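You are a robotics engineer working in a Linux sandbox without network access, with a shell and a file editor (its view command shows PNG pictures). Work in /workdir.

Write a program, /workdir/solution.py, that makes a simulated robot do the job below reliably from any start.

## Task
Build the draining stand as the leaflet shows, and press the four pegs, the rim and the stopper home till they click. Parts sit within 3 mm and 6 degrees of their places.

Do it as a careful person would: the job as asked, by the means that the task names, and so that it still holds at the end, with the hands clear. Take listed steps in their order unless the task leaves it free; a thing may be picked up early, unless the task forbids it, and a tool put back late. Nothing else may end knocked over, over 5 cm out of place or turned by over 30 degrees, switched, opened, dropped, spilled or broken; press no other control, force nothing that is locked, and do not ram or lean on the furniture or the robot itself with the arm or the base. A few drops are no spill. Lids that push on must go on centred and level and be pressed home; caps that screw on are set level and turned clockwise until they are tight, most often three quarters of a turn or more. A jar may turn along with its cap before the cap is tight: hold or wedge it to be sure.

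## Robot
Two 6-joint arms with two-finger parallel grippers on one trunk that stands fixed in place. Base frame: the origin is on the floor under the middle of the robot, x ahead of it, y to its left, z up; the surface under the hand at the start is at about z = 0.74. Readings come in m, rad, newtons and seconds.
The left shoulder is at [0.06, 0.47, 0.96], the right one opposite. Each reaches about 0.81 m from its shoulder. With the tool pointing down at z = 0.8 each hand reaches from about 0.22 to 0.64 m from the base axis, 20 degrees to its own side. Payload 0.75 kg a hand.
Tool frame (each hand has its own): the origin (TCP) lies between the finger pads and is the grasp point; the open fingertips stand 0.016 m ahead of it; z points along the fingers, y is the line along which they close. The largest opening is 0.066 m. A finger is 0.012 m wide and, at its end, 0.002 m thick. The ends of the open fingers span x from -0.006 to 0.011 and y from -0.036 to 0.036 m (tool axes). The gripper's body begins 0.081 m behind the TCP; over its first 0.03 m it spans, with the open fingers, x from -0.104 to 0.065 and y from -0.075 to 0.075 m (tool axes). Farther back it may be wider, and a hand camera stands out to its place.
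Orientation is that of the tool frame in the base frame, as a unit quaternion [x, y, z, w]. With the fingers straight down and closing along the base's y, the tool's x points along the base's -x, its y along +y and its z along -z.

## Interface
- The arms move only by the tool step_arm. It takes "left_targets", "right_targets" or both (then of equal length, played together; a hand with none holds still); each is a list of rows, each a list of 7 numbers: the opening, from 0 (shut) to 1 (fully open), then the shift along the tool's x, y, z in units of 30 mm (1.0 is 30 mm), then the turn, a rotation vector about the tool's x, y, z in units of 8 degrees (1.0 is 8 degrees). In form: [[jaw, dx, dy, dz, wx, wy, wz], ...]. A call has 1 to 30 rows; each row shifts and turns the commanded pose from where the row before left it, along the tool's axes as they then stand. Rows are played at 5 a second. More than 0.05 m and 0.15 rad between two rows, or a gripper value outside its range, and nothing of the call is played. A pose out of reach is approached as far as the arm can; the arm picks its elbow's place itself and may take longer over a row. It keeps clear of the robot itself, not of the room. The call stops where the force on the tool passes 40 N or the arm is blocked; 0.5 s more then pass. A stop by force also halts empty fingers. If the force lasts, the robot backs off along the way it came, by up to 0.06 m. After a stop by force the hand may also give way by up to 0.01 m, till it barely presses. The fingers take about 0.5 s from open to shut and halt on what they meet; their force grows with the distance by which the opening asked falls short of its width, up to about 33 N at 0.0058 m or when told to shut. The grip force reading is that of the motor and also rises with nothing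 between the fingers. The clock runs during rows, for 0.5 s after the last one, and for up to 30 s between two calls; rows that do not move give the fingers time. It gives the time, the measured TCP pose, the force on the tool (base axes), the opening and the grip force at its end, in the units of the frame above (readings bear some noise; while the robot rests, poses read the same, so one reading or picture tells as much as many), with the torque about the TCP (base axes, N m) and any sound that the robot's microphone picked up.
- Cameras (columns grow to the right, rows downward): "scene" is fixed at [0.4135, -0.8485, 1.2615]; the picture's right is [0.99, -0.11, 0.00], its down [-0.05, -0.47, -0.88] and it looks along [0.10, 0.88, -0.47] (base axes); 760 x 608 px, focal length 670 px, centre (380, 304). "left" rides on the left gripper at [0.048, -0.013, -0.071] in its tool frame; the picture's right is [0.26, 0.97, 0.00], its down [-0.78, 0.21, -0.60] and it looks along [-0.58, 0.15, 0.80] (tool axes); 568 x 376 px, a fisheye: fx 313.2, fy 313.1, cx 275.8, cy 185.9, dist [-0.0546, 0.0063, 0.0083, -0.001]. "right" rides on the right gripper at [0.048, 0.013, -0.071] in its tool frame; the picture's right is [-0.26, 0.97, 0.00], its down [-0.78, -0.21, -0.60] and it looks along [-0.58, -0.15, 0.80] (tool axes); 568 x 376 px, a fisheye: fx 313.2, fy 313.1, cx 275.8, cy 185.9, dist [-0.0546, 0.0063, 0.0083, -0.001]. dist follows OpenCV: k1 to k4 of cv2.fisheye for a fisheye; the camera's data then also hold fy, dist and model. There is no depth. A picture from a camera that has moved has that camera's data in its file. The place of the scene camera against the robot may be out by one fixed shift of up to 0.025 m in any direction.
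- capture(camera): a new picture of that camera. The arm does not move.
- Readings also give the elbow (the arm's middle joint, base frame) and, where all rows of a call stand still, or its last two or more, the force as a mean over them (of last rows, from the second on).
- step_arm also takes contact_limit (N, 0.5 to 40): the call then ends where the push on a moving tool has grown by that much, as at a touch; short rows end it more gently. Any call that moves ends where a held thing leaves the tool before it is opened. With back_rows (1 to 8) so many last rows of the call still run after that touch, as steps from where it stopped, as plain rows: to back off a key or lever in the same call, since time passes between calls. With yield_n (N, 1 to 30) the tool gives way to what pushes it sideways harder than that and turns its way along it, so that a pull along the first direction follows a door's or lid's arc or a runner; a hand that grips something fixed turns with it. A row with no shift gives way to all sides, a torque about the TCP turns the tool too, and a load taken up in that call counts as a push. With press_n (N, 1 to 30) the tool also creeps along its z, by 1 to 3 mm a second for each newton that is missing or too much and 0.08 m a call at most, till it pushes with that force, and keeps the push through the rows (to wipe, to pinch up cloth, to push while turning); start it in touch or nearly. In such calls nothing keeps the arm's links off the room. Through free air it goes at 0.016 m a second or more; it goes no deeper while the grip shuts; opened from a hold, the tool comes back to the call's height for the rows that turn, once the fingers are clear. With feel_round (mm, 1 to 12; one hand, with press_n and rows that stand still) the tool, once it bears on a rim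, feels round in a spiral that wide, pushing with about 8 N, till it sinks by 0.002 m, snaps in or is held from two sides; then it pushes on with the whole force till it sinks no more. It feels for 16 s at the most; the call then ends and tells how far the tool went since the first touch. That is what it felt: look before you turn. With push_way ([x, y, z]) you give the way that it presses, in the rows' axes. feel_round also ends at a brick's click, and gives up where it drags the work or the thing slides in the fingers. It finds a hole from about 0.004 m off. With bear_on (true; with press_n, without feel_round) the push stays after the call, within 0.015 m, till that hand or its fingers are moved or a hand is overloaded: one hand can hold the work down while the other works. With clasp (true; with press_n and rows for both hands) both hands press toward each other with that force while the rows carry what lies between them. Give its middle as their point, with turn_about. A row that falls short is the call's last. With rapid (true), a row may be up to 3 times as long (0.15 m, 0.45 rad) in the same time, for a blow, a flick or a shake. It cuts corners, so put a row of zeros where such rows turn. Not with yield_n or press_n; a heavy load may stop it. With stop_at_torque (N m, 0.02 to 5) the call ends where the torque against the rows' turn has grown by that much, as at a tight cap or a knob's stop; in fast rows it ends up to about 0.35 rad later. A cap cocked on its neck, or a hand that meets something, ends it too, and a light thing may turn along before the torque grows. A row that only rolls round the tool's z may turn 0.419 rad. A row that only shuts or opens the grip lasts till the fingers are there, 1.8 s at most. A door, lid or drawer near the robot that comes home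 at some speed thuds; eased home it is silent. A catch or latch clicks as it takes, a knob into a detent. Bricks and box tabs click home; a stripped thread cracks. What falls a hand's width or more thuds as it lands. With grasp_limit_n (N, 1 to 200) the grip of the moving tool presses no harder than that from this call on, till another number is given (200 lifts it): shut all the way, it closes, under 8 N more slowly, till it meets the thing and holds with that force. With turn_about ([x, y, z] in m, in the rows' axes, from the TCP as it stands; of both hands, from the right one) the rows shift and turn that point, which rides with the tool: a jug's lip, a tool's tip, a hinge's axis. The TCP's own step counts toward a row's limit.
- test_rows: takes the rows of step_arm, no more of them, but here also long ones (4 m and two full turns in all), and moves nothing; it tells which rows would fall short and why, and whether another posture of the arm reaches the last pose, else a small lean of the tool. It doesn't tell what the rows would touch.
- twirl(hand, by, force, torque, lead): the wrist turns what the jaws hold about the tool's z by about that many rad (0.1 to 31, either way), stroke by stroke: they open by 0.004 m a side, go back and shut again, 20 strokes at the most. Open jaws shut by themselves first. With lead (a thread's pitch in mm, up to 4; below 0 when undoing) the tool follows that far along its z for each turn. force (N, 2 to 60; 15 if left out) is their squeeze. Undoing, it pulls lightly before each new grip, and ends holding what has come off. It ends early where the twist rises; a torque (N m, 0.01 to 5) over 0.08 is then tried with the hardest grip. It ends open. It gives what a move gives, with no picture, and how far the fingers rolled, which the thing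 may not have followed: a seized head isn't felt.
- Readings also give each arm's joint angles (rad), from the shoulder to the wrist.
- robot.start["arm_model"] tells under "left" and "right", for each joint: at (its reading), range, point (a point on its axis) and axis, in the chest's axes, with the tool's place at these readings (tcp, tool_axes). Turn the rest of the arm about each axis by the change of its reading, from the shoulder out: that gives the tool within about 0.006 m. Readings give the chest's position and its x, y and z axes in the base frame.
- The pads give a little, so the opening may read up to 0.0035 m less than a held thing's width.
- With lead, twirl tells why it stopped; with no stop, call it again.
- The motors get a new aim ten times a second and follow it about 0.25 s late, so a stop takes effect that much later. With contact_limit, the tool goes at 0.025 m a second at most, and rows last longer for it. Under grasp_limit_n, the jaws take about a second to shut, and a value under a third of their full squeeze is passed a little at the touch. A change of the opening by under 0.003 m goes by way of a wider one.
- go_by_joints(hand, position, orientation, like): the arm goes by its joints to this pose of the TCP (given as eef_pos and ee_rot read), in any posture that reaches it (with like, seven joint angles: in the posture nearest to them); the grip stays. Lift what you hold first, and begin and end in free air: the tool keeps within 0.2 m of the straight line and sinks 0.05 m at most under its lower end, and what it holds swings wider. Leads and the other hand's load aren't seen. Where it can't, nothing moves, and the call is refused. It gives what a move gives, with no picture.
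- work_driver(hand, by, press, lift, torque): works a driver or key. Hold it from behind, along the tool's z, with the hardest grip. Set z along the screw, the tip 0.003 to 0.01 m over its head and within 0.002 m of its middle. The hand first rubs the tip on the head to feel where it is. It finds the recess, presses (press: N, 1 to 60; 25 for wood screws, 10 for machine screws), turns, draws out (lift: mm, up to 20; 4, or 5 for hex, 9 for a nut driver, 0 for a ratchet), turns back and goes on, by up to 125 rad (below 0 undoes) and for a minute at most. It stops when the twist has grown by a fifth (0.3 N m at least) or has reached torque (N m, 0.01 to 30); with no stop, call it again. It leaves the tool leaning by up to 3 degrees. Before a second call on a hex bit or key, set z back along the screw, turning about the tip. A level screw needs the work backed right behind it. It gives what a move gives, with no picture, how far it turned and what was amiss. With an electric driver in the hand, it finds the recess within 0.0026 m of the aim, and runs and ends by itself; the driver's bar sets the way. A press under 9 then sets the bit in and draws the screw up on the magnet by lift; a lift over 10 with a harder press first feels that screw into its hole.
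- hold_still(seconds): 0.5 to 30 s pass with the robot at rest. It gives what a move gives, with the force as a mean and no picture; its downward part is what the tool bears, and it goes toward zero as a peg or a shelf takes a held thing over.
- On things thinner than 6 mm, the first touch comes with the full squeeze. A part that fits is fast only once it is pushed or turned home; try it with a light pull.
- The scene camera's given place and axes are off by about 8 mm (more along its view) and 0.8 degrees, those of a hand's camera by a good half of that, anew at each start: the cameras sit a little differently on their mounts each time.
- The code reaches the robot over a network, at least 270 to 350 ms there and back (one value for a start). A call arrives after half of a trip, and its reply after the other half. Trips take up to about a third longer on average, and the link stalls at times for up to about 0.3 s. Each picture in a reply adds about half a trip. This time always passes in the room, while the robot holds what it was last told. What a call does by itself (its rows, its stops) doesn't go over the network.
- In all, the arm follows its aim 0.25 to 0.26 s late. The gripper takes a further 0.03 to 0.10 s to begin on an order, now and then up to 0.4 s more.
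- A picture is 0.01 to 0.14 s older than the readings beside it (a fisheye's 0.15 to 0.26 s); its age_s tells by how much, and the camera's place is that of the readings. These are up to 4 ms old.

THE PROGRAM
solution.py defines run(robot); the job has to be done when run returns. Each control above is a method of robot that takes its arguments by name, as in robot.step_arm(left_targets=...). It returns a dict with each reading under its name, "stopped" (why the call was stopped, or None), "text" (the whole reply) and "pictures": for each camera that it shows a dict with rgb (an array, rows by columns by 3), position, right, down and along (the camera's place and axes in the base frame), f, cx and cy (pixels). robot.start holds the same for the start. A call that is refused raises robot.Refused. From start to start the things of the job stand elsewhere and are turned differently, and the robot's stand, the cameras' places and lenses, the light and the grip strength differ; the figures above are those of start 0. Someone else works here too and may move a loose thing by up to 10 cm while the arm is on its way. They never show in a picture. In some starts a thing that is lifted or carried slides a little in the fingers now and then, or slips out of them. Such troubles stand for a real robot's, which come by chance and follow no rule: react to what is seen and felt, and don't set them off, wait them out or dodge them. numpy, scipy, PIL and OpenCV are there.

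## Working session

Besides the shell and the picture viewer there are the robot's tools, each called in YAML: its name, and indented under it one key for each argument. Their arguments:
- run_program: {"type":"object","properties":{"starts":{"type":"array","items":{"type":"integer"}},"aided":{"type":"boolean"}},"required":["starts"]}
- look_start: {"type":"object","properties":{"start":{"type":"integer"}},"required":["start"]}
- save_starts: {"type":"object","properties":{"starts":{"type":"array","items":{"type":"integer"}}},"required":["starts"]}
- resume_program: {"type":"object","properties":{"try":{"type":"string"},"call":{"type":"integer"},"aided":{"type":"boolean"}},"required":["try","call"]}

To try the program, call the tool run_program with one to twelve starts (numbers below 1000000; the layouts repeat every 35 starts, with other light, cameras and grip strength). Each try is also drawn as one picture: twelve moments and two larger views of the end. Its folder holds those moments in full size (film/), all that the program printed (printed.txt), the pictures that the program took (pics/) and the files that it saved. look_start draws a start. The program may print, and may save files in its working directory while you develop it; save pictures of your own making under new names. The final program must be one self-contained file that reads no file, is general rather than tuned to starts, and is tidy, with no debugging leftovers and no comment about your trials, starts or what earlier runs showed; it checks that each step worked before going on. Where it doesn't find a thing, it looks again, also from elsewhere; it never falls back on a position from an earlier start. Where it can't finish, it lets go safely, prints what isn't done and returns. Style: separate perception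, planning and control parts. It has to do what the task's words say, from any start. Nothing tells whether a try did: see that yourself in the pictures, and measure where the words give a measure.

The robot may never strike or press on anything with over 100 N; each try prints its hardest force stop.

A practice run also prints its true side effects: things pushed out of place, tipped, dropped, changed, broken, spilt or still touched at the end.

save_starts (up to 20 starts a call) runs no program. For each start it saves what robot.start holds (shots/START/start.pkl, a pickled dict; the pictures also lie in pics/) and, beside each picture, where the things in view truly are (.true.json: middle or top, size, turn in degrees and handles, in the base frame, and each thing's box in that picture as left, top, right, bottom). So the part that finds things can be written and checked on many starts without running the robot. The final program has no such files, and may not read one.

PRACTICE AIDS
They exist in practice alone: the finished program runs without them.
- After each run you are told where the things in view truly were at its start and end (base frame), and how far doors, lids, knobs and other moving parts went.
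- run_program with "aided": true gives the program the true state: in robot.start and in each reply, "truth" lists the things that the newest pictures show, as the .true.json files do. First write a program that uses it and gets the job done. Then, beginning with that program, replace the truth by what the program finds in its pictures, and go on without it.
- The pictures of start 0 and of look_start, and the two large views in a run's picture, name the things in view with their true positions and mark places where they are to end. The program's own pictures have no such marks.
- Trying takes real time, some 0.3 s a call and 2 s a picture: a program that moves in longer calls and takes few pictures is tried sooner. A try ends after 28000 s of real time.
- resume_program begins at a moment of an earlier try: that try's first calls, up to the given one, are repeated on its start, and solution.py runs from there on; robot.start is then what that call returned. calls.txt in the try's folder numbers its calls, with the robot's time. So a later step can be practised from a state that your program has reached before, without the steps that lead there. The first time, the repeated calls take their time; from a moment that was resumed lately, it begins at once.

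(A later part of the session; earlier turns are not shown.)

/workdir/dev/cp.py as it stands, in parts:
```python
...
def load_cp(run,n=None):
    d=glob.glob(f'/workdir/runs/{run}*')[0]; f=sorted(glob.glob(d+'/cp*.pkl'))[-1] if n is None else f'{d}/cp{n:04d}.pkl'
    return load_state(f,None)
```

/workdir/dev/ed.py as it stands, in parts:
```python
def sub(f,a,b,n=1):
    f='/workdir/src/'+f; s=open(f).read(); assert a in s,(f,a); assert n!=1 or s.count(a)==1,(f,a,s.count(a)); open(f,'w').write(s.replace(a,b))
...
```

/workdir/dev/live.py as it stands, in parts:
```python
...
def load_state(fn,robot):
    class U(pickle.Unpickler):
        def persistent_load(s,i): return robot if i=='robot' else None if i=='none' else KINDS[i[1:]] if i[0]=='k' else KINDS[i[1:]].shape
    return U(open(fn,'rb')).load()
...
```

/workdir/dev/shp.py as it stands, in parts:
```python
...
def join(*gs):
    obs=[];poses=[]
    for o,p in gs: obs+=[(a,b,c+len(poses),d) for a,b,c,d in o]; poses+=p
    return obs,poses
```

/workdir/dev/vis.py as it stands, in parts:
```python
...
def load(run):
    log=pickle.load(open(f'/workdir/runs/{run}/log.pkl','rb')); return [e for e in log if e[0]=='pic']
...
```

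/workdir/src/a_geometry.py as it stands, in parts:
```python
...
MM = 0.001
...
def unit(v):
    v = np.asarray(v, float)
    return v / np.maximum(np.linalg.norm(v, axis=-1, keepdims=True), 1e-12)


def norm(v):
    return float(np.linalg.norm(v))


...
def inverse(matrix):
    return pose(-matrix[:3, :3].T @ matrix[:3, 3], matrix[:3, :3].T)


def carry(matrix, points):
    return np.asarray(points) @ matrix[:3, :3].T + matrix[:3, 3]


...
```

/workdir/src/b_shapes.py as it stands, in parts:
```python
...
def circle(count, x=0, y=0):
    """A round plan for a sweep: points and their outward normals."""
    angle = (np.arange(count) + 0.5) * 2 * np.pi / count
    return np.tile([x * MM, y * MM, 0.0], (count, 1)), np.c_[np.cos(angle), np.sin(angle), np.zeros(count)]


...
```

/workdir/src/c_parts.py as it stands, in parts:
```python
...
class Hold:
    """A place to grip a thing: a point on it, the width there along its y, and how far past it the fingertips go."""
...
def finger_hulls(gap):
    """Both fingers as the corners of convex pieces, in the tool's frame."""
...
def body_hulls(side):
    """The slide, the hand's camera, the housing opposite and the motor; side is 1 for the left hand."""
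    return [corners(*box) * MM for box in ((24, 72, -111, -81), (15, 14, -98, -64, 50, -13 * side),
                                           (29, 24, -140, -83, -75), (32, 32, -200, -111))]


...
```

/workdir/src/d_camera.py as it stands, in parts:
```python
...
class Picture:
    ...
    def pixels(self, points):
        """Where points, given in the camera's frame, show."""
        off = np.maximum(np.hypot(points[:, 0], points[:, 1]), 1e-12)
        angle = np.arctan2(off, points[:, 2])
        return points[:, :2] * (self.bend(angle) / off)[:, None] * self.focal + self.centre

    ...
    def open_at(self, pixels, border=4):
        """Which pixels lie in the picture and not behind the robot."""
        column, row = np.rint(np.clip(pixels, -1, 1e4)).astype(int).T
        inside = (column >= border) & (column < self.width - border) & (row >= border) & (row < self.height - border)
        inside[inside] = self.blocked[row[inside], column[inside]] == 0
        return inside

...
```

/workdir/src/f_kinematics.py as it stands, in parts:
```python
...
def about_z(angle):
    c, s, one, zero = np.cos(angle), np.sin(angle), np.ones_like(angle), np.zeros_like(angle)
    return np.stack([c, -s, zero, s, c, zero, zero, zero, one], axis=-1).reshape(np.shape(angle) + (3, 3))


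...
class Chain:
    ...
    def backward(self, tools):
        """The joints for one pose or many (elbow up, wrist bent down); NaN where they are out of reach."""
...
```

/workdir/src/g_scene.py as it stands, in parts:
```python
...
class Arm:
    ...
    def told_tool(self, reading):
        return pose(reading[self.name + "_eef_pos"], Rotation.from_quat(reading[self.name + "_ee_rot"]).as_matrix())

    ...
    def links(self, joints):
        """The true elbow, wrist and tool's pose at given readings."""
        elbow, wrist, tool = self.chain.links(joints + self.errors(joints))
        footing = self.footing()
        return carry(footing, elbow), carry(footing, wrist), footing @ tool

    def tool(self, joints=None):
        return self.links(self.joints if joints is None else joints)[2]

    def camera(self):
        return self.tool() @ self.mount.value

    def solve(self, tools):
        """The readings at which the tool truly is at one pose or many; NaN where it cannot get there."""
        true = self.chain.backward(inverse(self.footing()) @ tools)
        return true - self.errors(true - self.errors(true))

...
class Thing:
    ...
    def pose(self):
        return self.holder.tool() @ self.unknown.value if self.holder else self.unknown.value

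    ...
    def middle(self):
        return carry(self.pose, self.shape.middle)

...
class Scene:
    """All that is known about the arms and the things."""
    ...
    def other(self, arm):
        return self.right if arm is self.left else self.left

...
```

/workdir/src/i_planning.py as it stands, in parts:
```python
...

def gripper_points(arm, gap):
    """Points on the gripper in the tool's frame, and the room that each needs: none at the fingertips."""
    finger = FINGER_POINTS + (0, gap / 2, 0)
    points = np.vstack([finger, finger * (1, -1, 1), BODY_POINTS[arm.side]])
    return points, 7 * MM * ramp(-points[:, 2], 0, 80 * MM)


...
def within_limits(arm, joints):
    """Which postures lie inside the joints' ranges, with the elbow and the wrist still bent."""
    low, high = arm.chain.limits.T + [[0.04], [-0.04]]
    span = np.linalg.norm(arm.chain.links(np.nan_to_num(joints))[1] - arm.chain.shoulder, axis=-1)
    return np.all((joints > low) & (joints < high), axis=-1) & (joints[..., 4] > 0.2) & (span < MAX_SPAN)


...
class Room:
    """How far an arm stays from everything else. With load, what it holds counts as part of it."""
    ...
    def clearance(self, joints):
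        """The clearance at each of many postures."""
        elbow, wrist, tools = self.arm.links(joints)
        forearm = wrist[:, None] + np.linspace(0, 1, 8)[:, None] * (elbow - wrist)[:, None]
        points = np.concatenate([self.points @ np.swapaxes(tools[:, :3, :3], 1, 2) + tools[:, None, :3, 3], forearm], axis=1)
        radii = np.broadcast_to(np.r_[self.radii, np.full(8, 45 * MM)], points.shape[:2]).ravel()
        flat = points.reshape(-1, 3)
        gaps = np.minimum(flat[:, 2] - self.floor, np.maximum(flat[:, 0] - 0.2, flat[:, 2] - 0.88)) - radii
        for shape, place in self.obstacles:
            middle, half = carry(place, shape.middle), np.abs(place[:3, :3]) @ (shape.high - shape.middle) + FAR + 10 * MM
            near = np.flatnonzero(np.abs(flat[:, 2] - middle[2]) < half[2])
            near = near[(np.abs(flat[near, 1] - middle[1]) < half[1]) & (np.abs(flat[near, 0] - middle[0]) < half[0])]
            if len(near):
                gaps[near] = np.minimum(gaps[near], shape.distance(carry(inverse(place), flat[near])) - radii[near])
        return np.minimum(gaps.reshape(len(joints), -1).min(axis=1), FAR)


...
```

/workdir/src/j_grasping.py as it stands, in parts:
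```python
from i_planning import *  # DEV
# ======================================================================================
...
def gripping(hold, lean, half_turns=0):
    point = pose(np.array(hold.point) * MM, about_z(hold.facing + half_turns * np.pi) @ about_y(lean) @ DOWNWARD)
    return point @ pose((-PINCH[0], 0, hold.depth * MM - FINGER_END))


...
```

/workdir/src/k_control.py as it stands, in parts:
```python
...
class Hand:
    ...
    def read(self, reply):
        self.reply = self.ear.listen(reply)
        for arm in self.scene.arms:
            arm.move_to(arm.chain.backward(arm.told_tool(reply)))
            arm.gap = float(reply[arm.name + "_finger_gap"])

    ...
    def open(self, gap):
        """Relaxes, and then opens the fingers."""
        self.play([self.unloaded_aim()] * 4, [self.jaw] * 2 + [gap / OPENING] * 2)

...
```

```bash
cd /workdir; python - <<'E'
import json
for s in (34,7,21,29):
    th={}
    for c in ['scene','left','right']:
        for t in json.load(open(f'shots/{s}/pics/000_{c}.true.json'))['things']:
            th[(t['name'],tuple(t['centre']))]=t
    print(s)
    for (n,c),t in th.items():
        if n in('plate hoop','glass peg'): continue
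        print('  ',n,c,t['size'],t['yaw'],t['tilt'],t['foot_top_z'],{k:v for k,v in t.items() if k not in('name','centre','size','yaw','tilt','foot_top_z','box')})
E
cat src/f_kinematics.py
```

```text
34
   draining base (0.525, 0.015, 0.763) [0.29, 0.2, 0.022] -90.0 0 [0.752, 0.774] {}
   plate rail (0.334, 0.291, 0.761) [0.204, 0.022, 0.018] 81.0 0 [0.752, 0.77] {}
   plate rail (0.446, 0.378, 0.761) [0.204, 0.022, 0.018] 84.0 0 [0.752, 0.77] {}
   peg bar (0.359, -0.052, 0.762) [0.204, 0.028, 0.02] -102.0 0 [0.752, 0.772] {}
   drain grid (0.668, -0.313, 0.744) [0.049, 0.049, 0.008] -114.0 0 [0.74, 0.748] {}
   cutlery sleeve (0.317, -0.442, 0.768) [0.057, 0.057, 0.085] 175.0 90 [0.737, 0.8] {}
7
   draining base (0.575, 0.015, 0.763) [0.29, 0.2, 0.022] -90.0 0 [0.752, 0.774] {}
   plate rail (0.362, 0.193, 0.758) [0.204, 0.022, 0.018] -95.0 29 [0.74, 0.776] {}
   plate rail (0.461, 0.303, 0.761) [0.204, 0.022, 0.018] 83.0 0 [0.752, 0.77] {}
   peg bar (0.388, -0.043, 0.762) [0.204, 0.028, 0.02] -83.0 0 [0.752, 0.772] {}
   drain grid (0.434, -0.228, 0.756) [0.049, 0.049, 0.008] -41.0 0 [0.752, 0.76] {}
   cutlery sleeve (0.594, -0.419, 0.788) [0.057, 0.057, 0.085] 105.0 13 [0.738, 0.837] {}
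21
   draining base (0.475, 0.015, 0.763) [0.29, 0.2, 0.022] -90.0 0 [0.752, 0.774] {}
   plate rail (0.333, 0.291, 0.761) [0.204, 0.022, 0.018] 97.0 0 [0.752, 0.77] {}
   plate rail (0.403, 0.279, 0.761) [0.204, 0.022, 0.018] 80.0 0 [0.752, 0.77] {}
   peg bar (0.286, 0.006, 0.762) [0.204, 0.028, 0.02] -99.0 0 [0.752, 0.772] {}
   drain grid (0.46, -0.225, 0.756) [0.049, 0.049, 0.008] 72.0 0 [0.752, 0.76] {}
   cutlery sleeve (0.458, -0.314, 0.794) [0.057, 0.057, 0.085] -94.0 0 [0.752, 0.837] {}
29
   draining base (0.541, -0.003, 0.763) [0.29, 0.2, 0.022] 96.0 0 [0.752, 0.774] {}
   plate rail (0.368, 0.337, 0.761) [0.204, 0.022, 0.018] -85.0 0 [0.752, 0.77] {}
   plate rail (0.603, 0.456, 0.749) [0.204, 0.022, 0.018] -12.0 0 [0.74, 0.758] {}
   peg bar (0.37, 0.015, 0.762) [0.204, 0.028, 0.02] -90.0 0 [0.752, 0.772] {}
   drain grid (0.51, -0.399, 0.751) [0.049, 0.049, 0.008] 8.0 19 [0.739, 0.764] {}
   cutlery sleeve (0.49, -0.32, 0.794) [0.057, 0.057, 0.085] -90.0 0 [0.752, 0.837] {}
from e_fitting import *  # DEV
# ======================================================================================
# The kinematics of an arm.
# ======================================================================================

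MOVING_JOINTS = [0, 1, 3, 4, 5, 6]


def about_z(angle):
    c, s, one, zero = np.cos(angle), np.sin(angle), np.ones_like(angle), np.zeros_like(angle)
    return np.stack([c, -s, zero, s, c, zero, zero, zero, one], axis=-1).reshape(np.shape(angle) + (3, 3))


def about_y(angle):
    c, s, one, zero = np.cos(angle), np.sin(angle), np.ones_like(angle), np.zeros_like(angle)
    return np.stack([c, zero, s, zero, one, zero, -s, zero, c], axis=-1).reshape(np.shape(angle) + (3, 3))


class Chain:
    """A waist, a shoulder, an elbow and a spherical wrist, measured from the robot's arm model."""

    def __init__(self, model, chest):
        angles, points, axes = (np.array(model[key], float)[MOVING_JOINTS] for key in ("at", "point", "axis"))
        self.limits = np.array(model["range"], float)[MOVING_JOINTS]
        self.sense = np.sign(axes[0, 2])
        self.shoulder = points[1] + chest
        upper = points[2] - points[1]
        self.upper, self.fore, self.hand = norm(upper), norm(points[4] - points[2]), norm(model["tcp"] - points[4])
        self.crook = np.arctan2(upper @ about_z(self.sense * angles[0])[:, 0], upper[2]) - angles[1]

    def links(self, joints):
        """The elbow, the wrist and the tool's pose, for one posture or many."""
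        joints = np.moveaxis(joints, -1, 0)
        waist = about_z(self.sense * joints[0])
        forearm = waist @ about_y(joints[1] + joints[2])
        elbow = self.shoulder + self.upper * (waist @ about_y(joints[1] + self.crook))[..., 2]
        wrist = elbow + self.fore * forearm[..., 2]
        tool = forearm @ about_z(self.sense * joints[3]) @ about_y(joints[4]) @ about_z(self.sense * joints[5])
        return elbow, wrist, pose(wrist + self.hand * tool[..., 2], tool)

    def forward(self, joints):
        return self.links(joints)[2]

    def backward(self, tools):
        """The joints for one pose or many (elbow up, wrist bent down); NaN where they are out of reach."""
        way = tools[..., :3, 3] - self.hand * tools[..., :3, 2] - self.shoulder
        span = np.linalg.norm(way, axis=-1)
        cosine = (span ** 2 - self.upper ** 2 - self.fore ** 2) / (2 * self.upper * self.fore)
        bend = np.arccos(np.where(np.abs(cosine) <= 1, cosine, np.nan))
        waist = np.arctan2(way[..., 1], way[..., 0])
        lift = np.arctan2(np.hypot(way[..., 0], way[..., 1]), way[..., 2]) \
            - np.arctan2(self.fore * np.sin(bend), self.upper + self.fore * np.cos(bend))
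        rest = np.swapaxes(about_z(waist) @ about_y(lift + bend), -1, -2) @ tools[..., :3, :3]
        roll = np.arctan2(rest[..., 1, 2], rest[..., 0, 2])
        pitch = np.arccos(np.clip(rest[..., 2, 2], -1, 1))
        spin = np.arctan2(rest[..., 2, 1], -rest[..., 2, 0])
        return np.stack([self.sense * waist, lift - self.crook, bend + self.crook,
                         self.sense * roll, pitch, self.sense * spin], axis=-1)

    def jacobian(self, joints):
        """The step of the tool for each joint's turn."""
        elbow, wrist, tool = self.links(joints)
        waist = about_z(self.sense * joints[0])
        forearm = waist @ about_y(joints[1] + joints[2])
        axes = np.array([self.sense * EZ, waist[:, 1], waist[:, 1], self.sense * forearm[:, 2],
                         (forearm @ about_z(self.sense * joints[3]))[:, 1], self.sense * tool[:3, 2]])
        points = np.array([self.shoulder, self.shoulder, elbow, wrist, wrist, wrist])
        return np.c_[np.cross(axes, tool[:3, 3] - points), axes].T
```

```bash
cd /workdir; ls runs/012_start78/ | head -20; ls runs/012_start78/film; python - <<'E'
import cv2
a=cv2.imread('shots/34/pics/000_scene.png'); b=cv2.imread('shots/17/pics/000_scene.png')
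import numpy as np
cv2.imwrite('v/s.png',np.hstack([a,b]))
E
```

```text
calls.txt
cp0034.pkl
cp0060.pkl
cp0080.pkl
cp0101.pkl
cp0123.pkl
cp0143.pkl
cp0163.pkl
cp0188.pkl
cp0207.pkl
cp0228.pkl
cp0261.pkl
cp0282.pkl
cp0303.pkl
cp0323.pkl
cp0342.pkl
cp0363.pkl
cp0385.pkl
cp0410.pkl
cp0433.pkl
00_0s.png
01_29s.png
02_70s.png
03_126s.png
04_188s.png
05_233s.png
06_337s.png
07_425s.png
08_586s.png
09_730s.png
10_961s.png
11_1019s.png
```

View /workdir/v/s.png

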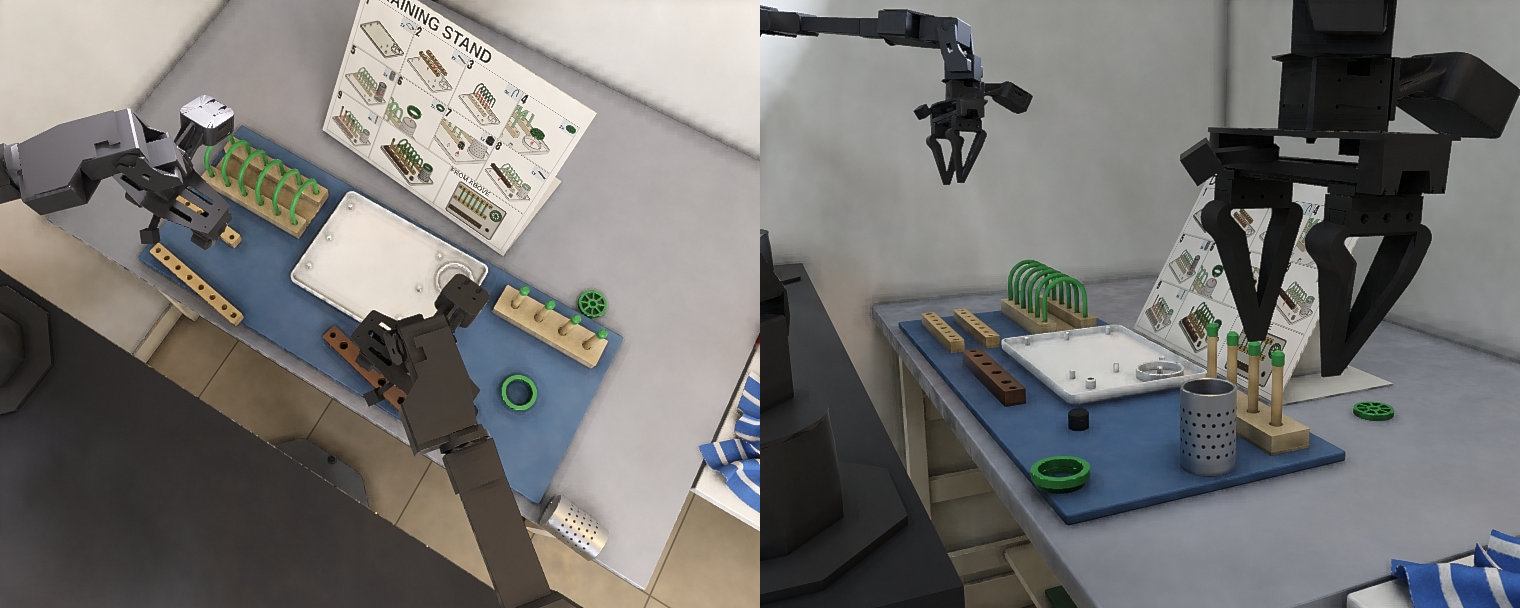

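```bash
cd /workdir/dev; cat > a1.py <<'E'
from live import *
tiles=[]
for s,name in ((17,'left'),(34,'right'),(34,'left'),(3,'right')):
    st=pickle.load(open(f'../shots/{s}/start.pkl','rb')); S=Scene(st); arm=S.left if name=='left' else S.right
    c=st['pictures']['scene']; R=np.array([c['right'],c['down'],c['along']]); p=np.array(c['position'])
    def pr(P): q=(np.atleast_2d(P)-p)@R.T; return q[:,:2]/q[:,2:]*c['f']+(c['cx'],c['cy']),q[:,2]
    e,w,t=arm.links(arm.joints); k=3; im=cv2.resize(np.clip((c['rgb'][...,::-1]/255.)**0.55*255,0,255).astype(np.uint8),None,fx=k,fy=k,interpolation=cv2.INTER_CUBIC).copy()
    for P in np.linspace(w,e,7):
        (u,),(d,)=pr(P); 
        cv2.circle(im,tuple(int(x*k) for x in u),int(0.03*c['f']/d*k),(0,0,255),1)
    for h in body_hulls(arm.side):
        u,_=pr(carry(t,h)); cv2.polylines(im,[cv2.convexHull((u*k).astype(np.int32))],True,(0,255,0),1)
    (u,),(d,)=pr(w-0.04*unit(w-e)-0.04*EZ); r=int(0.2*c['f']/d*k); u=(u*k).astype(int)
    im=np.pad(im,((r,r),(r,r),(0,0))); tiles.append(cv2.resize(im[max(u[1],0):u[1]+2*r,max(u[0],0):u[0]+2*r],(600,600)))
cv2.imwrite('../v/s.png',np.vstack([np.hstack(tiles[:2]),np.hstack(tiles[2:])]))
E
python a1.py
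```

```text
(no output)
```

View /workdir/v/s.png

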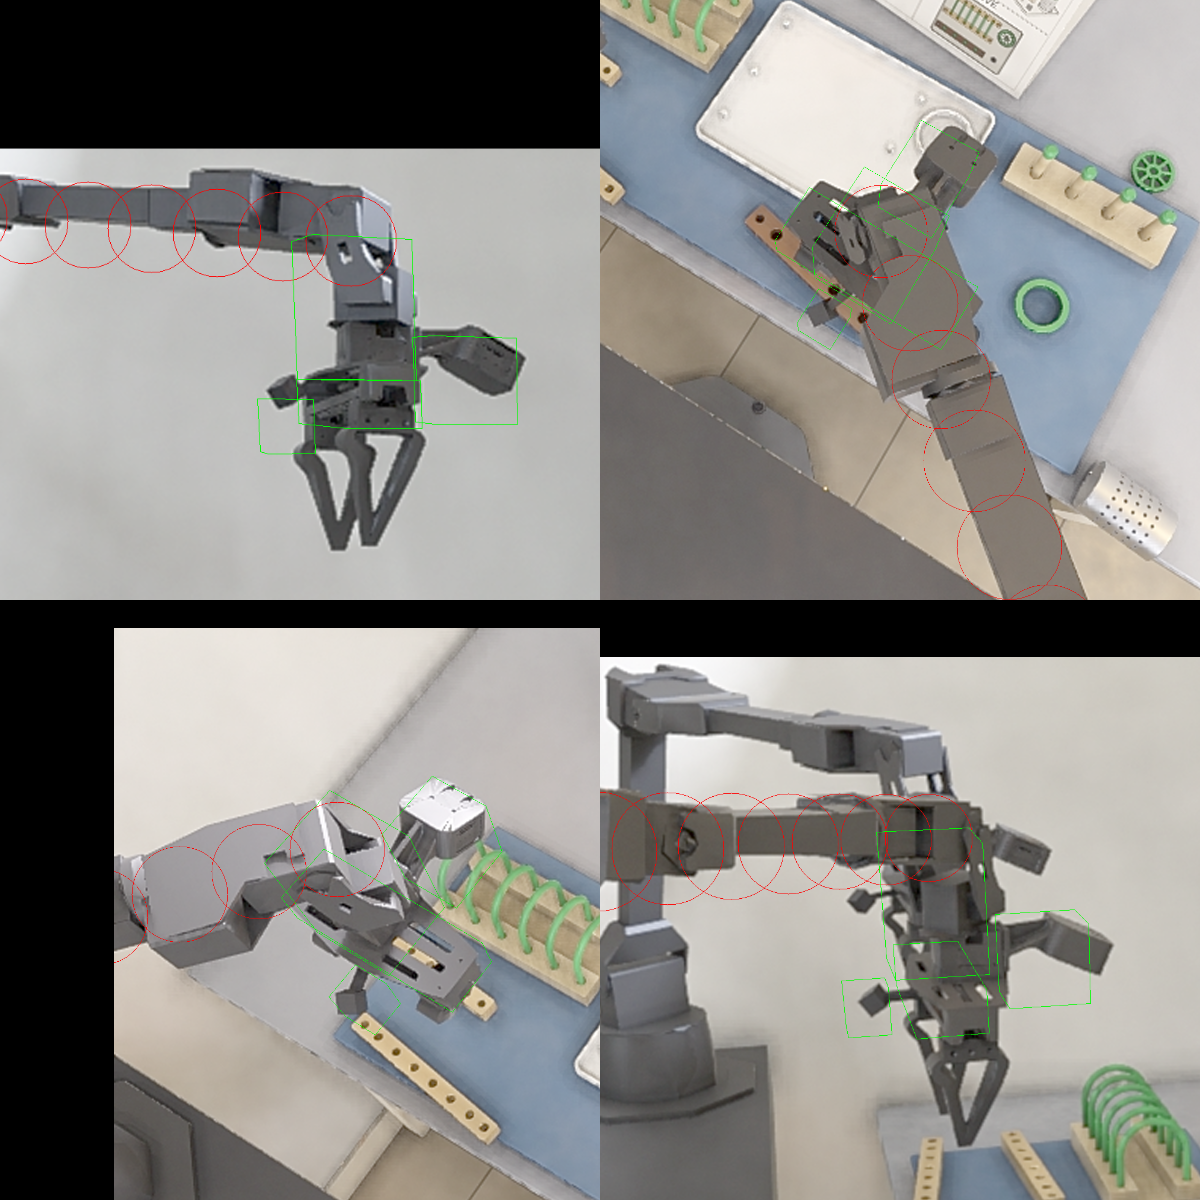

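```bash
cd /workdir/dev; cat ed.py; python - <<'E'
from ed import *
f='i_planning'
sub(f,'''def gripper_points(arm, gap):''','''# The forearm is flat near the wrist: balls at shares of the way to the elbow, and so far to the side along the wrist's axis.
FOREARM = np.array([(share, side * MM) for share in np.arange(0, 0.95, 0.075) for side in ((-28, 0, 28) if share < 0.4 else (0,))])
FOREARM_RADIUS = 27 * MM


def gripper_points(arm, gap):''')
sub(f,'''        forearm = wrist[:, None] + np.linspace(0, 1, 8)[:, None] * (elbow - wrist)[:, None]
''','''        forearm = wrist[:, None] + FOREARM @ np.stack([elbow - wrist, unit(np.cross(elbow - wrist, tools[:, :3, 2]))], axis=1)
''')
sub(f,"np.full(8, 45 * MM)","np.full(len(FOREARM), FOREARM_RADIUS)")
E
cat > a2.py <<'E'
from live import *
for run in sys.argv[1:]:
    S=load_state(f'/tmp/S_{run}.pkl',None); arm=S.right; g=S.grid
    S.left.joints=S.left.solve(pose((0.27, 0.46, 1.02), DOWNWARD))
    print(run,g.middle*1e3,[p.middle[:2]*1e3 for p in S.pegs])
    room=Room(S,arm,58*MM,(g,),alone=True)
    for z,dep in((4.8,2.5),(7.3,2.5)):
      print('hold',z)
      yaws=np.arange(-180,180,10)
      print('    ',' '.join(f'{y:4d}' for y in yaws))
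      for lean in range(-60,61,5):
        tools=np.array([pose(g.pose[:3,3],about_z(y*DEG))@gripping(Hold((0,0,z),49,dep),lean*DEG) for y in yaws])
        J=arm.solve(tools); ok=within_limits(arm,J); c=np.full(len(J),np.nan)
        if ok.any(): c[ok]=room.clearance(J[ok])*1e3
        if ok.any() and np.nanmax(c)>-12: print(f'{lean:4d}',' '.join('   .' if np.isnan(x) else f'{x:4.0f}' for x in c))
E
python a2.py 009_start17 009_start34 | cut -c1-200
```

```text
def sub(f,a,b,n=1):
    f='/workdir/src/'+f; s=open(f).read(); assert a in s,(f,a); assert n!=1 or s.count(a)==1,(f,a,s.count(a)); open(f,'w').write(s.replace(a,b))
def between(f,a,b,new):
    f='/workdir/src/'+f; s=open(f).read(); i=s.index(a); k=s.index(b,i+1) if b else len(s); open(f,'w').write(s[:i]+new+s[k:])
009_start17 [ 757.48 -299.15  743.11] [array([ 580.23, -209.86]), array([ 580.43, -254.74]), array([ 580.64, -299.54]), array([ 581.01, -344.39])]
hold 4.8
     -180 -170 -160 -150 -140 -130 -120 -110 -100  -90  -80  -70  -60  -50  -40  -30  -20  -10    0   10   20   30   40   50   60   70   80   90  100  110  120  130  140  150  160  170
 -55    .    .    .    .    .    .    .    .    .    .    .    .    .    .    .    .    .    .  -31    .    .   -7    .    .    .    .    .    .    .    .    .    .    .    .    .    .
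 -50    .    .    .    .    .    .    .    .    .    .    .    .    .    .    .    .    .    .  -14  -10   -8    .    .    .    .    .    .    .    .    .    .    .    .    .    .    .
 -45    .    .    .    .    .    .    .    .    .    .    .    .    .    .    .    .    .    .    .   -1   -1    .    .    .    .    .    .    .    .    .    .    .    .    .    .    .
hold 7.3
     -180 -170 -160 -150 -140 -130 -120 -110 -100  -90  -80  -70  -60  -50  -40  -30  -20  -10    0   10   20   30   40   50   60   70   80   90  100  110  120  130  140  150  160  170
 -55    .    .    .    .    .    .    .    .    .    .    .    .    .    .    .    .    .    .  -29    .    .   -5    .    .    .    .    .    .    .    .    .    .    .    .    .    .
 -50    .    .    .    .    .    .    .    .    .    .    .    .    .    .    .    .    .    .  -12   -8   -6    1    .    .    .    .    .    .    .    .    .    .    .    .    .    .
 -45    .    .    .    .    .    .    .    .    .    .    .    .    .    .    .    .    .    .    .    2    2    .    .    .    .    .    .    .    .    .    .    .    .    .    .    .
009_start34 [ 669.8  -312.62  743.03] [array([ 586.97, -196.8 ]), array([ 586.78, -241.52]), array([ 586.68, -286.49]), array([ 586.91, -331.47])]
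hold 4.8
     -180 -170 -160 -150 -140 -130 -120 -110 -100  -90  -80  -70  -60  -50  -40  -30  -20  -10    0   10   20   30   40   50   60   70   80   90  100  110  120  130  140  150  160  170
 -45    .    .    .    .    .    .    .    .    .    .    .    .    .    .  -14  -14  -14  -13  -13    .    .  -13  -12  -10  -10  -12    .    .    .    .    .    .    .    .    .    .
 -40    .    .    .    .    .    .    .    .    .    .    .    .    .    .  -16  -16  -16  -16  -16    .    .  -16  -11  -10   -6   -8    .    .    .    .    .    .    .    .    .    .
 -35    .    .    .    .    .    .    .    .    .    .    .    .    .    .  -11  -11  -10  -12  -11   -9  -12  -11  -11  -10   -9  -12    .    .    .    .    .    .    .    .    .    .
 -30    .    .    .    .    .    .    .    .    .    .    .    .    .    .  -11  -12  -11   -9  -12  -11   -9  -11  -10  -10   -5   -9    .    .    .    .    .    .    .    .    .    .
 -25    .    .    .    .    .    .    .    .    .    .    .    .    .    .  -11  -10  -11  -12  -11   -9  -12  -11   -9  -10   -8  -10    .    .    .    .    .    .    .    .    .    .
 -20    .    .    .    .    .    .    .    .    .    .    .    .    .    .   -9   -9  -10   -9  -10   -8   -9  -11  -10   -6   -9  -12    .    .    .    .    .    .    .    .    .    .
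 -15    .    .    .    .    .    .    .    .    .    .    .    .    .    .    .   -0  -10  -11  -12   -9  -11  -11   -9   -5   -3    .    .    .    .    .    .    .    .    .    .    .
  10   -8    .   -7   -7  -10    .    .    .    .    .    .    .    .    .    .    .    .    .    .    .    .    .    .    .    .    .    .    .    .    .    .    .    .    .   -8   -7
  15  -11    .   -7  -12  -10   -5   -9    .    .    .    .    .    .    .    .    .    .    .    .    .    .    .    .    .    .    .    .    .    .    .    .    .    .  -10  -10   -7
  20   -9    .  -12  -11   -8   -9   -7   -9    .    .    .    .    .    .    .    .    .    .    .    .    .    .    .    .    .    .    .    .    .    .    .    .  -11   -9  -10  -11
  25  -10    .   -9   -8  -10   -8   -8   -9    .    .    .    .    .    .    .    .    .    .    .    .    .    .    .    .    .    .    .    .    .    .    .    .  -10  -10  -11  -11
  30  -12    .  -12  -10  -10  -10   -9  -11    .    .    .    .    .    .    .    .    .    .    .    .    .    .    .    .    .    .    .    .    .    .    .    .  -10  -12  -10  -10
  35  -11  -10  -12  -11  -10   -9   -7   -8    .    .    .    .    .    .    .    .    .    .    .    .    .    .    .    .    .    .    .    .    .    .    .    .  -16  -10   -9  -11
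  40  -12    .    .  -12  -11  -12  -11  -12    .    .    .    .    .    .    .    .    .    .    .    .    .    .    .    .    .    .    .    .    .    .    .    .  -16  -15  -11  -12
hold 7.3
     -180 -170 -160 -150 -140 -130 -120 -110 -100  -90  -80  -70  -60  -50  -40  -30  -20  -10    0   10   20   30   40   50   60   70   80   90  100  110  120  130  140  150  160  170
 -50    .    .    .    .    .    .    .    .    .    .    .    .    .    .  -17  -17  -17  -17  -17    .    .  -17  -15  -11  -11  -11    .    .    .    .    .    .    .    .    .    .
 -45    .    .    .    .    .    .    .    .    .    .    .    .    .    .  -14  -14  -14  -14  -14    .    .  -14  -11  -10  -10  -12    .    .    .    .    .    .    .    .    .    .
 -40    .    .    .    .    .    .    .    .    .    .    .    .    .    .  -13  -13  -13  -13  -13    .    .  -13  -11   -9   -6   -7    .    .    .    .    .    .    .    .    .    .
 -35    .    .    .    .    .    .    .    .    .    .    .    .    .    .  -11  -11  -10  -12  -11   -9  -12  -11  -11  -10   -9  -12    .    .    .    .    .    .    .    .    .    .
 -30    .    .    .    .    .    .    .    .    .    .    .    .    .    .  -11  -12  -11   -9  -12  -11   -9  -11  -11   -9   -5   -9    .    .    .    .    .    .    .    .    .    .
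 -25    .    .    .    .    .    .    .    .    .    .    .    .    .    .  -11  -10  -11  -12  -11   -9  -10  -11   -9   -9   -6  -10    .    .    .    .    .    .    .    .    .    .
 -20    .    .    .    .    .    .    .    .    .    .    .    .    .    .   -9   -9  -10   -9  -10   -8   -9  -11  -10   -5   -9  -12    .    .    .    .    .    .    .    .    .    .
 -15    .    .    .    .    .    .    .    .    .    .    .    .    .    .    .   -0  -10  -11  -12   -9  -11  -11   -9   -5   -3    .    .    .    .    .    .    .    .    .    .    .
 -10    .    .    .    .    .    .    .    .    .    .    .    .    .    .    .    .    .    .    .   -7   -8    .    .    .    .    .    .    .    .    .    .    .    .    .    .    .
  10   -9    .   -7   -8  -10   -2    .    .    .    .    .    .    .    .    .    .    .    .    .    .    .    .    .    .    .    .    .    .    .    .    .    .    .    .   -8   -7
  15  -10    .   -6  -12  -11   -5   -9    .    .    .    .    .    .    .    .    .    .    .    .    .    .    .    .    .    .    .    .    .    .    .    .    .    .  -10  -10   -7
  20   -9    .  -12  -11   -8   -9   -7   -9    .    .    .    .    .    .    .    .    .    .    .    .    .    .    .    .    .    .    .    .    .    .    .    .  -11   -9  -10  -11
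  25  -10    .   -9   -8  -10   -8   -7  -10    .    .    .    .    .    .    .    .    .    .    .    .    .    .    .    .    .    .    .    .    .    .    .    .  -10  -10  -11  -11
  30  -12    .  -12  -10  -10  -10   -9  -11    .    .    .    .    .    .    .    .    .    .    .    .    .    .    .    .    .    .    .    .    .    .    .    .  -10  -12  -10  -10
  35  -11  -10  -12  -11  -11   -9   -7   -9    .    .    .    .    .    .    .    .    .    .    .    .    .    .    .    .    .    .    .    .    .    .    .    .  -17  -10   -9  -11
  40  -12    .    .  -12  -11  -12  -10  -12    .    .    .    .    .    .    .    .    .    .    .    .    .    .    .    .    .    .    .    .    .    .    .    .  -17  -13  -11  -12Traceback (most recent call last):
  File "<stdin>", line 3, in <module>
  File "/workdir/dev/ed.py", line 2, in sub
    f='/workdir/src/'+f; s=open(f).read(); assert a in s,(f,a); assert n!=1 or s.count(a)==1,(f,a,s.count(a)); open(f,'w').write(s.replace(a,b))
                           ~~~~^^^
FileNotFoundError: [Errno 2] No such file or directory: '/workdir/src/i_planning'
```

```bash
cd /workdir; python - <<'E'
import json,glob,collections
c=collections.Counter()
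for f in glob.glob('shots/*/pics/*.true.json')+glob.glob('runs/*/**/*.true.json',recursive=True):
    for t in json.load(open(f))['things']: c[t['name']]+=1
print(c)
E
grep -h "MOVED.*holder" runs/*/say.txt | head; ls runs/012_start78 | grep -v "^cp"; cat runs/012_start78/printed.txt | head; cat runs/012_start78/say.txt | sed -n 1,5p
```

```text
Counter({'plate hoop': 630, 'glass peg': 420, 'plate rail': 210, 'draining base': 105, 'peg bar': 105, 'drain grid': 105, 'cutlery sleeve': 105})
calls.txt
film
film.png
log.pkl
obs.pkl
ov
pics
printed.txt
say.txt
solution.py
trail.txt
Setback: the grid cannot be put in as it was held.
The stand is built.
34 stock 0.74 cast [ 0.05 -0.08] [ 0.01 -0.1 ]
34    found peg bar 0.7 [368.86  12.19 761.88] T0
34    found rail 0.91 [365.4  278.47 760.87] T0
34    found rail 0.9 [420.98 277.59 760.57] T0
34    found sleeve 0.72 [ 477.44 -287.2   794.13] T0
```

```bash
cd /workdir/dev; sed -i "s#f='/workdir/src/'+f;#f='/workdir/src/'+f+('' if f.endswith('.py') else '.py');#" ed.py; python - <<'E'
from ed import *
f='i_planning'
sub(f,'''def gripper_points(arm, gap):''','''# The forearm is flat near the wrist: balls at shares of the way to the elbow, and so far to the side along the wrist's axis.
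FOREARM = np.array([(share, side * MM) for share in np.arange(0, 0.95, 0.075) for side in ((-28, 0, 28) if share < 0.4 else (0,))])
FOREARM_RADIUS = 27 * MM


def gripper_points(arm, gap):''')
sub(f,'''        forearm = wrist[:, None] + np.linspace(0, 1, 8)[:, None] * (elbow - wrist)[:, None]
''','''        forearm = wrist[:, None] + FOREARM @ np.stack([elbow - wrist, unit(np.cross(elbow - wrist, tools[:, :3, 2]))], axis=1)
''')
sub(f,"np.full(8, 45 * MM)","np.full(len(FOREARM), FOREARM_RADIUS)")
E
cat rec.py cp.py vis.py | cut -c1-260; cat ../src/b_shapes.py | sed -n '/^class Block/,$p'
```

```text
import pickle,cv2,numpy as np,os
class Rec:
    """wraps the robot, logs every reply (pictures as png bytes)"""
    def __init__(s,robot,name='log.pkl'):
        s.r=robot; s.Refused=robot.Refused; s.start=robot.start; s.f=open(name,'wb'); s.n=0; s.last=[]; s.put('start',{},robot.start)
    def put(s,name,kw,rep):
        rep=dict(rep)
        if rep.get('pictures'): rep['pictures']={k:dict(v,rgb=cv2.imencode('.png',np.asarray(v['rgb']),[cv2.IMWRITE_PNG_COMPRESSION,1])[1]) for k,v in rep['pictures'].items()}
        pickle.dump((name,kw,rep),s.f); s.f.flush()
    def __getattr__(s,name):
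        if name.startswith('__'): raise AttributeError(name)
        def call(**kw):
            s.n+=1; s.last=s.last[-1:]+[kw.get('camera')]
            try: rep=getattr(s.r,name)(**kw)
            except s.Refused as e: pickle.dump((name,kw,{'refused':str(e)}),s.f); raise
            s.put(name,kw,rep); return rep
        return call
def read(path):
    f=open(path,'rb'); out=[]
    while True:
        try: out.append(pickle.load(f))
        except EOFError: return out
def unpack(rep):
    rep=dict(rep)
    if rep.get('pictures'): rep['pictures']={k:dict(v,rgb=cv2.imdecode(v['rgb'],1)) for k,v in rep['pictures'].items()}
    return rep
class End(BaseException): pass
class Replay:
    class Refused(Exception): pass
    def __init__(s,path,upto=None):
        s.log=read(path); s.start=unpack(s.log[0][2]); s.n=0; s.last=[]; s.upto=upto or len(s.log)-1
    def __getattr__(s,name):
        if name.startswith('__'): raise AttributeError(name)
        def call(**kw):
            if s.n>=s.upto: raise End()
            s.n+=1; s.last=s.last[-1:]+[kw.get('camera')]; nm,k,rep=s.log[s.n]
            if nm!=name: print('replay diverged at',s.n,nm,name); raise End()
            if 'refused' in rep: raise s.Refused(rep['refused'])
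            return unpack(rep)
        return call
from live import *
def load_cp(run,n=None):
    d=glob.glob(f'/workdir/runs/{run}*')[0]; f=sorted(glob.glob(d+'/cp*.pkl'))[-1] if n is None else f'{d}/cp{n:04d}.pkl'
    return load_state(f,None)
import sys; sys.path[:0]=['/workdir/src','/workdir/dev']
import pickle,time,glob,os
import importlib
globals().update({k:v for k,v in vars(importlib.import_module(os.path.basename(sorted(glob.glob('/workdir/src/[a-z]_*.py'))[-1])[:-3])).items() if not k.startswith('__')})
from sheet import sheet
from plot import plot
np.set_printoptions(precision=2,suppress=True,linewidth=200)
def load(run):
    log=pickle.load(open(f'/workdir/runs/{run}/log.pkl','rb')); return [e for e in log if e[0]=='pic']
def start_of(s): return pickle.load(open(f'/workdir/shots/{s%35}/start.pkl','rb'))
def draw(p,fits,s=1,text='',names=True):
    im=cv2.resize(np.ascontiguousarray(p.rgb[:,:,::-1]).astype(np.uint8),None,fx=s,fy=s,interpolation=cv2.INTER_CUBIC)
    cv2.drawContours(im,cv2.findContours(cv2.resize(p.blocked,None,fx=s,fy=s,interpolation=0),cv2.RETR_LIST,1)[0],-1,(120,60,60))
    for t,f in fits.items():
        if not f: continue
        for u,h in zip(f.overlay.pixels,f.hits):
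            cv2.circle(im,tuple(np.rint(((u+.5)*s-.5)*8).astype(int)),int(2+2*s),(0,255,255) if h>.05 else (0,0,255),-1,cv2.LINE_AA,3)
        if names: cv2.putText(im,f'{f.agreement:.2f}',tuple((f.overlay.pixels.mean(0)*s).astype(int)),0,.4,(255,0,255) if convincing(f) else (0,0,255),1)
    cv2.putText(im,text,(4,im.shape[0]-6),0,.5,(0,0,255),1)
    return im
class Block:
    """A solid box with its faces along the axes."""

    def __init__(self, half_x, half_y, low, high, x=0, y=0):
        self.low, self.high = np.array([x - half_x, y - half_y, low]) * MM, np.array([x + half_x, y + half_y, high]) * MM

    def cuts(self, eye, points, grown):
        """Which of the lines from the eye to the points pass through the solid."""
        way = points - eye
        way = np.where(np.abs(way) < 1e-9, 1e-9, way)
        a, b = (self.low - grown - eye) / way, (self.high + grown - eye) / way
        return np.maximum(np.minimum(a, b).max(axis=1), 0) < np.minimum(np.maximum(a, b).min(axis=1), 1)

    def distance(self, points):
        beyond = np.maximum(self.low - points, points - self.high)
        return np.linalg.norm(np.maximum(beyond, 0), axis=-1) + np.minimum(beyond.max(axis=-1), 0)


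class Tube:
    """A solid tube, or with no bore a rod, along z."""

    def __init__(self, bore, radius, low, high, x=0, y=0):
        self.centre, self.bore, self.radius = np.array([x, y]) * MM, bore * MM, radius * MM
        self.low, self.high = np.array([x - radius, y - radius, low]) * MM, np.array([x + radius, y + radius, high]) * MM

    def cuts(self, eye, points, grown):
        way = points - eye
        rise = np.where(np.abs(way[:, 2]) < 1e-9, 1e-9, way[:, 2])
        a, b = (self.low[2] - grown - eye[2]) / rise, (self.high[2] + grown - eye[2]) / rise
        first, last = np.maximum(np.minimum(a, b), 0), np.minimum(np.maximum(a, b), 1)
        start, flat = eye[:2] - self.centre, way[:, :2]
        nearest = np.clip(-(flat @ start) / np.maximum(np.sum(flat ** 2, axis=1), 1e-12), first, last)
        off = [np.linalg.norm(start + t[:, None] * flat, axis=1) for t in (nearest, first, last)]
        return (first < last) & (off[0] < self.radius + grown) & (np.maximum(off[1], off[2]) > self.bore - grown)

    def distance(self, points):
        off = np.linalg.norm(points[..., :2] - self.centre, axis=-1)
        across = np.maximum(off - self.radius, self.bore - off) if self.bore else off - self.radius
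        along = np.maximum(self.low[2] - points[..., 2], points[..., 2] - self.high[2])
        return np.hypot(np.maximum(across, 0), np.maximum(along, 0)) + np.minimum(np.maximum(across, along), 0)


class Beads:
    """A row of solid balls."""

    def __init__(self, centres, radius):
        self.centres, self.radius = centres * MM, radius * MM
        self.low, self.high = self.centres.min(axis=0) - self.radius, self.centres.max(axis=0) + self.radius

    def cuts(self, eye, points, grown):
        way, to_balls = points - eye, self.centres - eye
        length2 = np.sum(way ** 2, axis=1)[:, None]
        dots = way @ to_balls.T
        t = np.clip(dots / length2, 0, 1)
        gap2 = np.sum(to_balls ** 2, axis=1) - 2 * t * dots + t * t * length2
        return gap2.min(axis=1) < (self.radius + grown) ** 2

    def distance(self, points):
        gap2 = np.sum(points ** 2, axis=-1)[..., None] - 2 * points @ self.centres.T + np.sum(self.centres ** 2, axis=1)
        return np.sqrt(np.maximum(gap2.min(axis=-1), 0)) - self.radius


class Hull:
    """A convex solid, given by its corners in metres."""

    def __init__(self, corners):
        self.corners, self.low, self.high = corners, corners.min(axis=0), corners.max(axis=0)
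        hull = ConvexHull(corners)
        self.triangles, self.planes = corners[hull.simplices], np.unique(hull.equations.round(6), axis=0)

    def cuts(self, eye, points, grown):
        normals = self.planes[:, :3]
        outside, rate = normals @ eye + self.planes[:, 3] - grown, (points - eye) @ normals.T
        t = -outside / np.where(np.abs(rate) < 1e-9, 1e-9, rate)
        return np.where(rate <= -1e-9, t, 0).max(axis=1).clip(0) < np.where(rate > -1e-9, t, 1).min(axis=1).clip(max=1)

    def distance(self, points):
        beyond = np.linalg.norm(np.maximum(np.maximum(self.low - points, points - self.high), 0), axis=-1)
        faces = (points @ self.planes[:, :3].T + self.planes[:, 3]).max(axis=-1)
        return np.where(faces > 0, np.maximum(faces, beyond), faces)

    def surface(self, spacing):
        """The corners, and further points spread over the faces."""
        shares = np.array([(a, b, 24 - a - b) for a in range(25) for b in range(25 - a)]) / 24
        points, chosen = (shares @ self.triangles).reshape(-1, 3), [self.corners[0]]
        points = np.vstack([self.corners, points])
        gaps = np.full(len(points), np.inf)
        while gaps.max() > 0.7 * spacing:
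            gaps = np.minimum(gaps, np.linalg.norm(points - chosen[-1], axis=1))
            chosen.append(points[len(chosen) if len(chosen) < len(self.corners) else np.argmax(gaps)])
        return np.array(chosen)


class Shape:
    """A thing in its own frame: the origin is in the middle of its foot, z is up."""

    def __init__(self, drawing, solids):
        self.drawing, self.solids = drawing, solids
        self.low, self.high = np.min([s.low for s in solids], axis=0), np.max([s.high for s in solids], axis=0)
        self.middle, half = (self.low + self.high) / 2, (self.high - self.low) / 2
        self.size = norm(half)
        self.bounds = Block(*half[:2] / MM, self.low[2] / MM, self.high[2] / MM, *self.middle[:2] / MM)

    def edges(self, eye):
        """The edges that show from a point in the thing's frame."""
        found = Edges.join([piece for element in self.drawing for piece in element.edges(eye)])
        return found[~self.hides(eye, found.point + 1.5 * MM * unit(eye - found.point), -0.7 * MM)]

    def hides(self, eye, points, grown):
        hidden = np.zeros(len(points), bool)
        near = np.flatnonzero(self.bounds.cuts(eye, points, grown))
        if len(near):
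            for solid in self.solids:
                hidden[near] |= solid.cuts(eye, points[near], grown)
        return hidden

    def distance(self, points):
        return np.min([solid.distance(points) for solid in self.solids], axis=0)

    @cached_property
    def skin(self):
        """Points spread over the thing's surface."""
        axes = [np.linspace(a, b, int((b - a) / (7 * MM)) + 2) for a, b in zip(self.low, self.high)]
        points = np.array(list(itertools.product(*axes)))
        points = points[np.abs(self.distance(points)) < 4 * MM]
        for _ in range(2):
            slope = np.stack([self.distance(points + 1e-4 * e) - self.distance(points - 1e-4 * e) for e in np.eye(3)], axis=1)
            points = points - unit(slope) * self.distance(points)[:, None]
        return points
```

```bash
cd /workdir/dev; cat > a3.py <<'E'
from cp import *
tiles=[];cands=[]
for run in ('012_start78','012_start70'):
    S=load_cp(run).scene; log=rec.read(f'../runs/{run}/log.pkl'); last=None
    for n,(nm,kw,rep) in enumerate(log):
        if nm=='step_arm': last=rep
        if nm=='capture' and n>40:
            for a in S.arms: a.joints=a.chain.backward(a.told_tool(last))
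            me=S.left if kw['camera']=='left' else S.right; o=S.other(me); cam=me.camera(); T=o.tool()
            P=carry(T,np.array([50,-13*o.side,-80])*MM); loc=carry(inverse(cam),P); px=me.lens.pixels(loc[None])
            if loc[2]>0 and me.lens.open_at(px,25)[0]:
                w=unit(P-cam[:3,3])@T[:3,:3]; cands.append((norm(loc)/max(abs(w[1]),.05)**2,run,n,cam,T,o.side,px[0],norm(loc),w,rep['pictures'][me.name],me))
cands.sort(key=lambda c:c[0])
for c in cands[:6]:
    _,run,n,cam,T,side,px,d,w,pic,me=c; print(run,n,d,w)
    im=cv2.imdecode(pic['rgb'],1)[...,::-1]; k=5; im=cv2.resize(np.clip((im/255.)**.5*255,0,255).astype(np.uint8),None,fx=k,fy=k,interpolation=cv2.INTER_CUBIC).copy()
    for h in body_hulls(side)+finger_hulls(0)[:0]:
        u=me.lens.pixels(carry(inverse(cam)@T,h)); cv2.polylines(im,[cv2.convexHull(((u+.5)*k).astype(np.int32))],True,(0,255,0),1)
    u=me.lens.pixels(carry(inverse(cam)@T,np.array([[48,-13*side,-71]])*MM))[0]; cv2.circle(im,tuple(int((x+.5)*k) for x in u),3,(0,0,255),-1)
    r=int(.1/d*313*k); u=((me.lens.pixels(carry(inverse(cam)@T,np.array([[0,0,-90]])*MM))[0])*k).astype(int); im=np.pad(im,((r,r),(r,r),(0,0)))
    tiles.append(cv2.resize(im[max(u[1],0):u[1]+2*r,max(u[0],0):u[0]+2*r],(500,500)))
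cv2.imwrite('../v/s.png',np.vstack([np.hstack(tiles[:3]),np.hstack(tiles[3:])]))
E
python a3.py
```

```text
012_start78 314 0.20936776529922194 [ 0.17 -0.97 -0.19]
012_start78 261 0.19252238501721997 [-0.38  0.92  0.12]
012_start78 323 0.21136774671418146 [ 0.17 -0.95 -0.27]
012_start78 253 0.19784954723540935 [-0.4   0.89  0.21]
012_start70 240 0.21333971266964927 [ 0.37 -0.89 -0.28]
012_start70 248 0.2155805446929243 [ 0.31 -0.88 -0.35]
```

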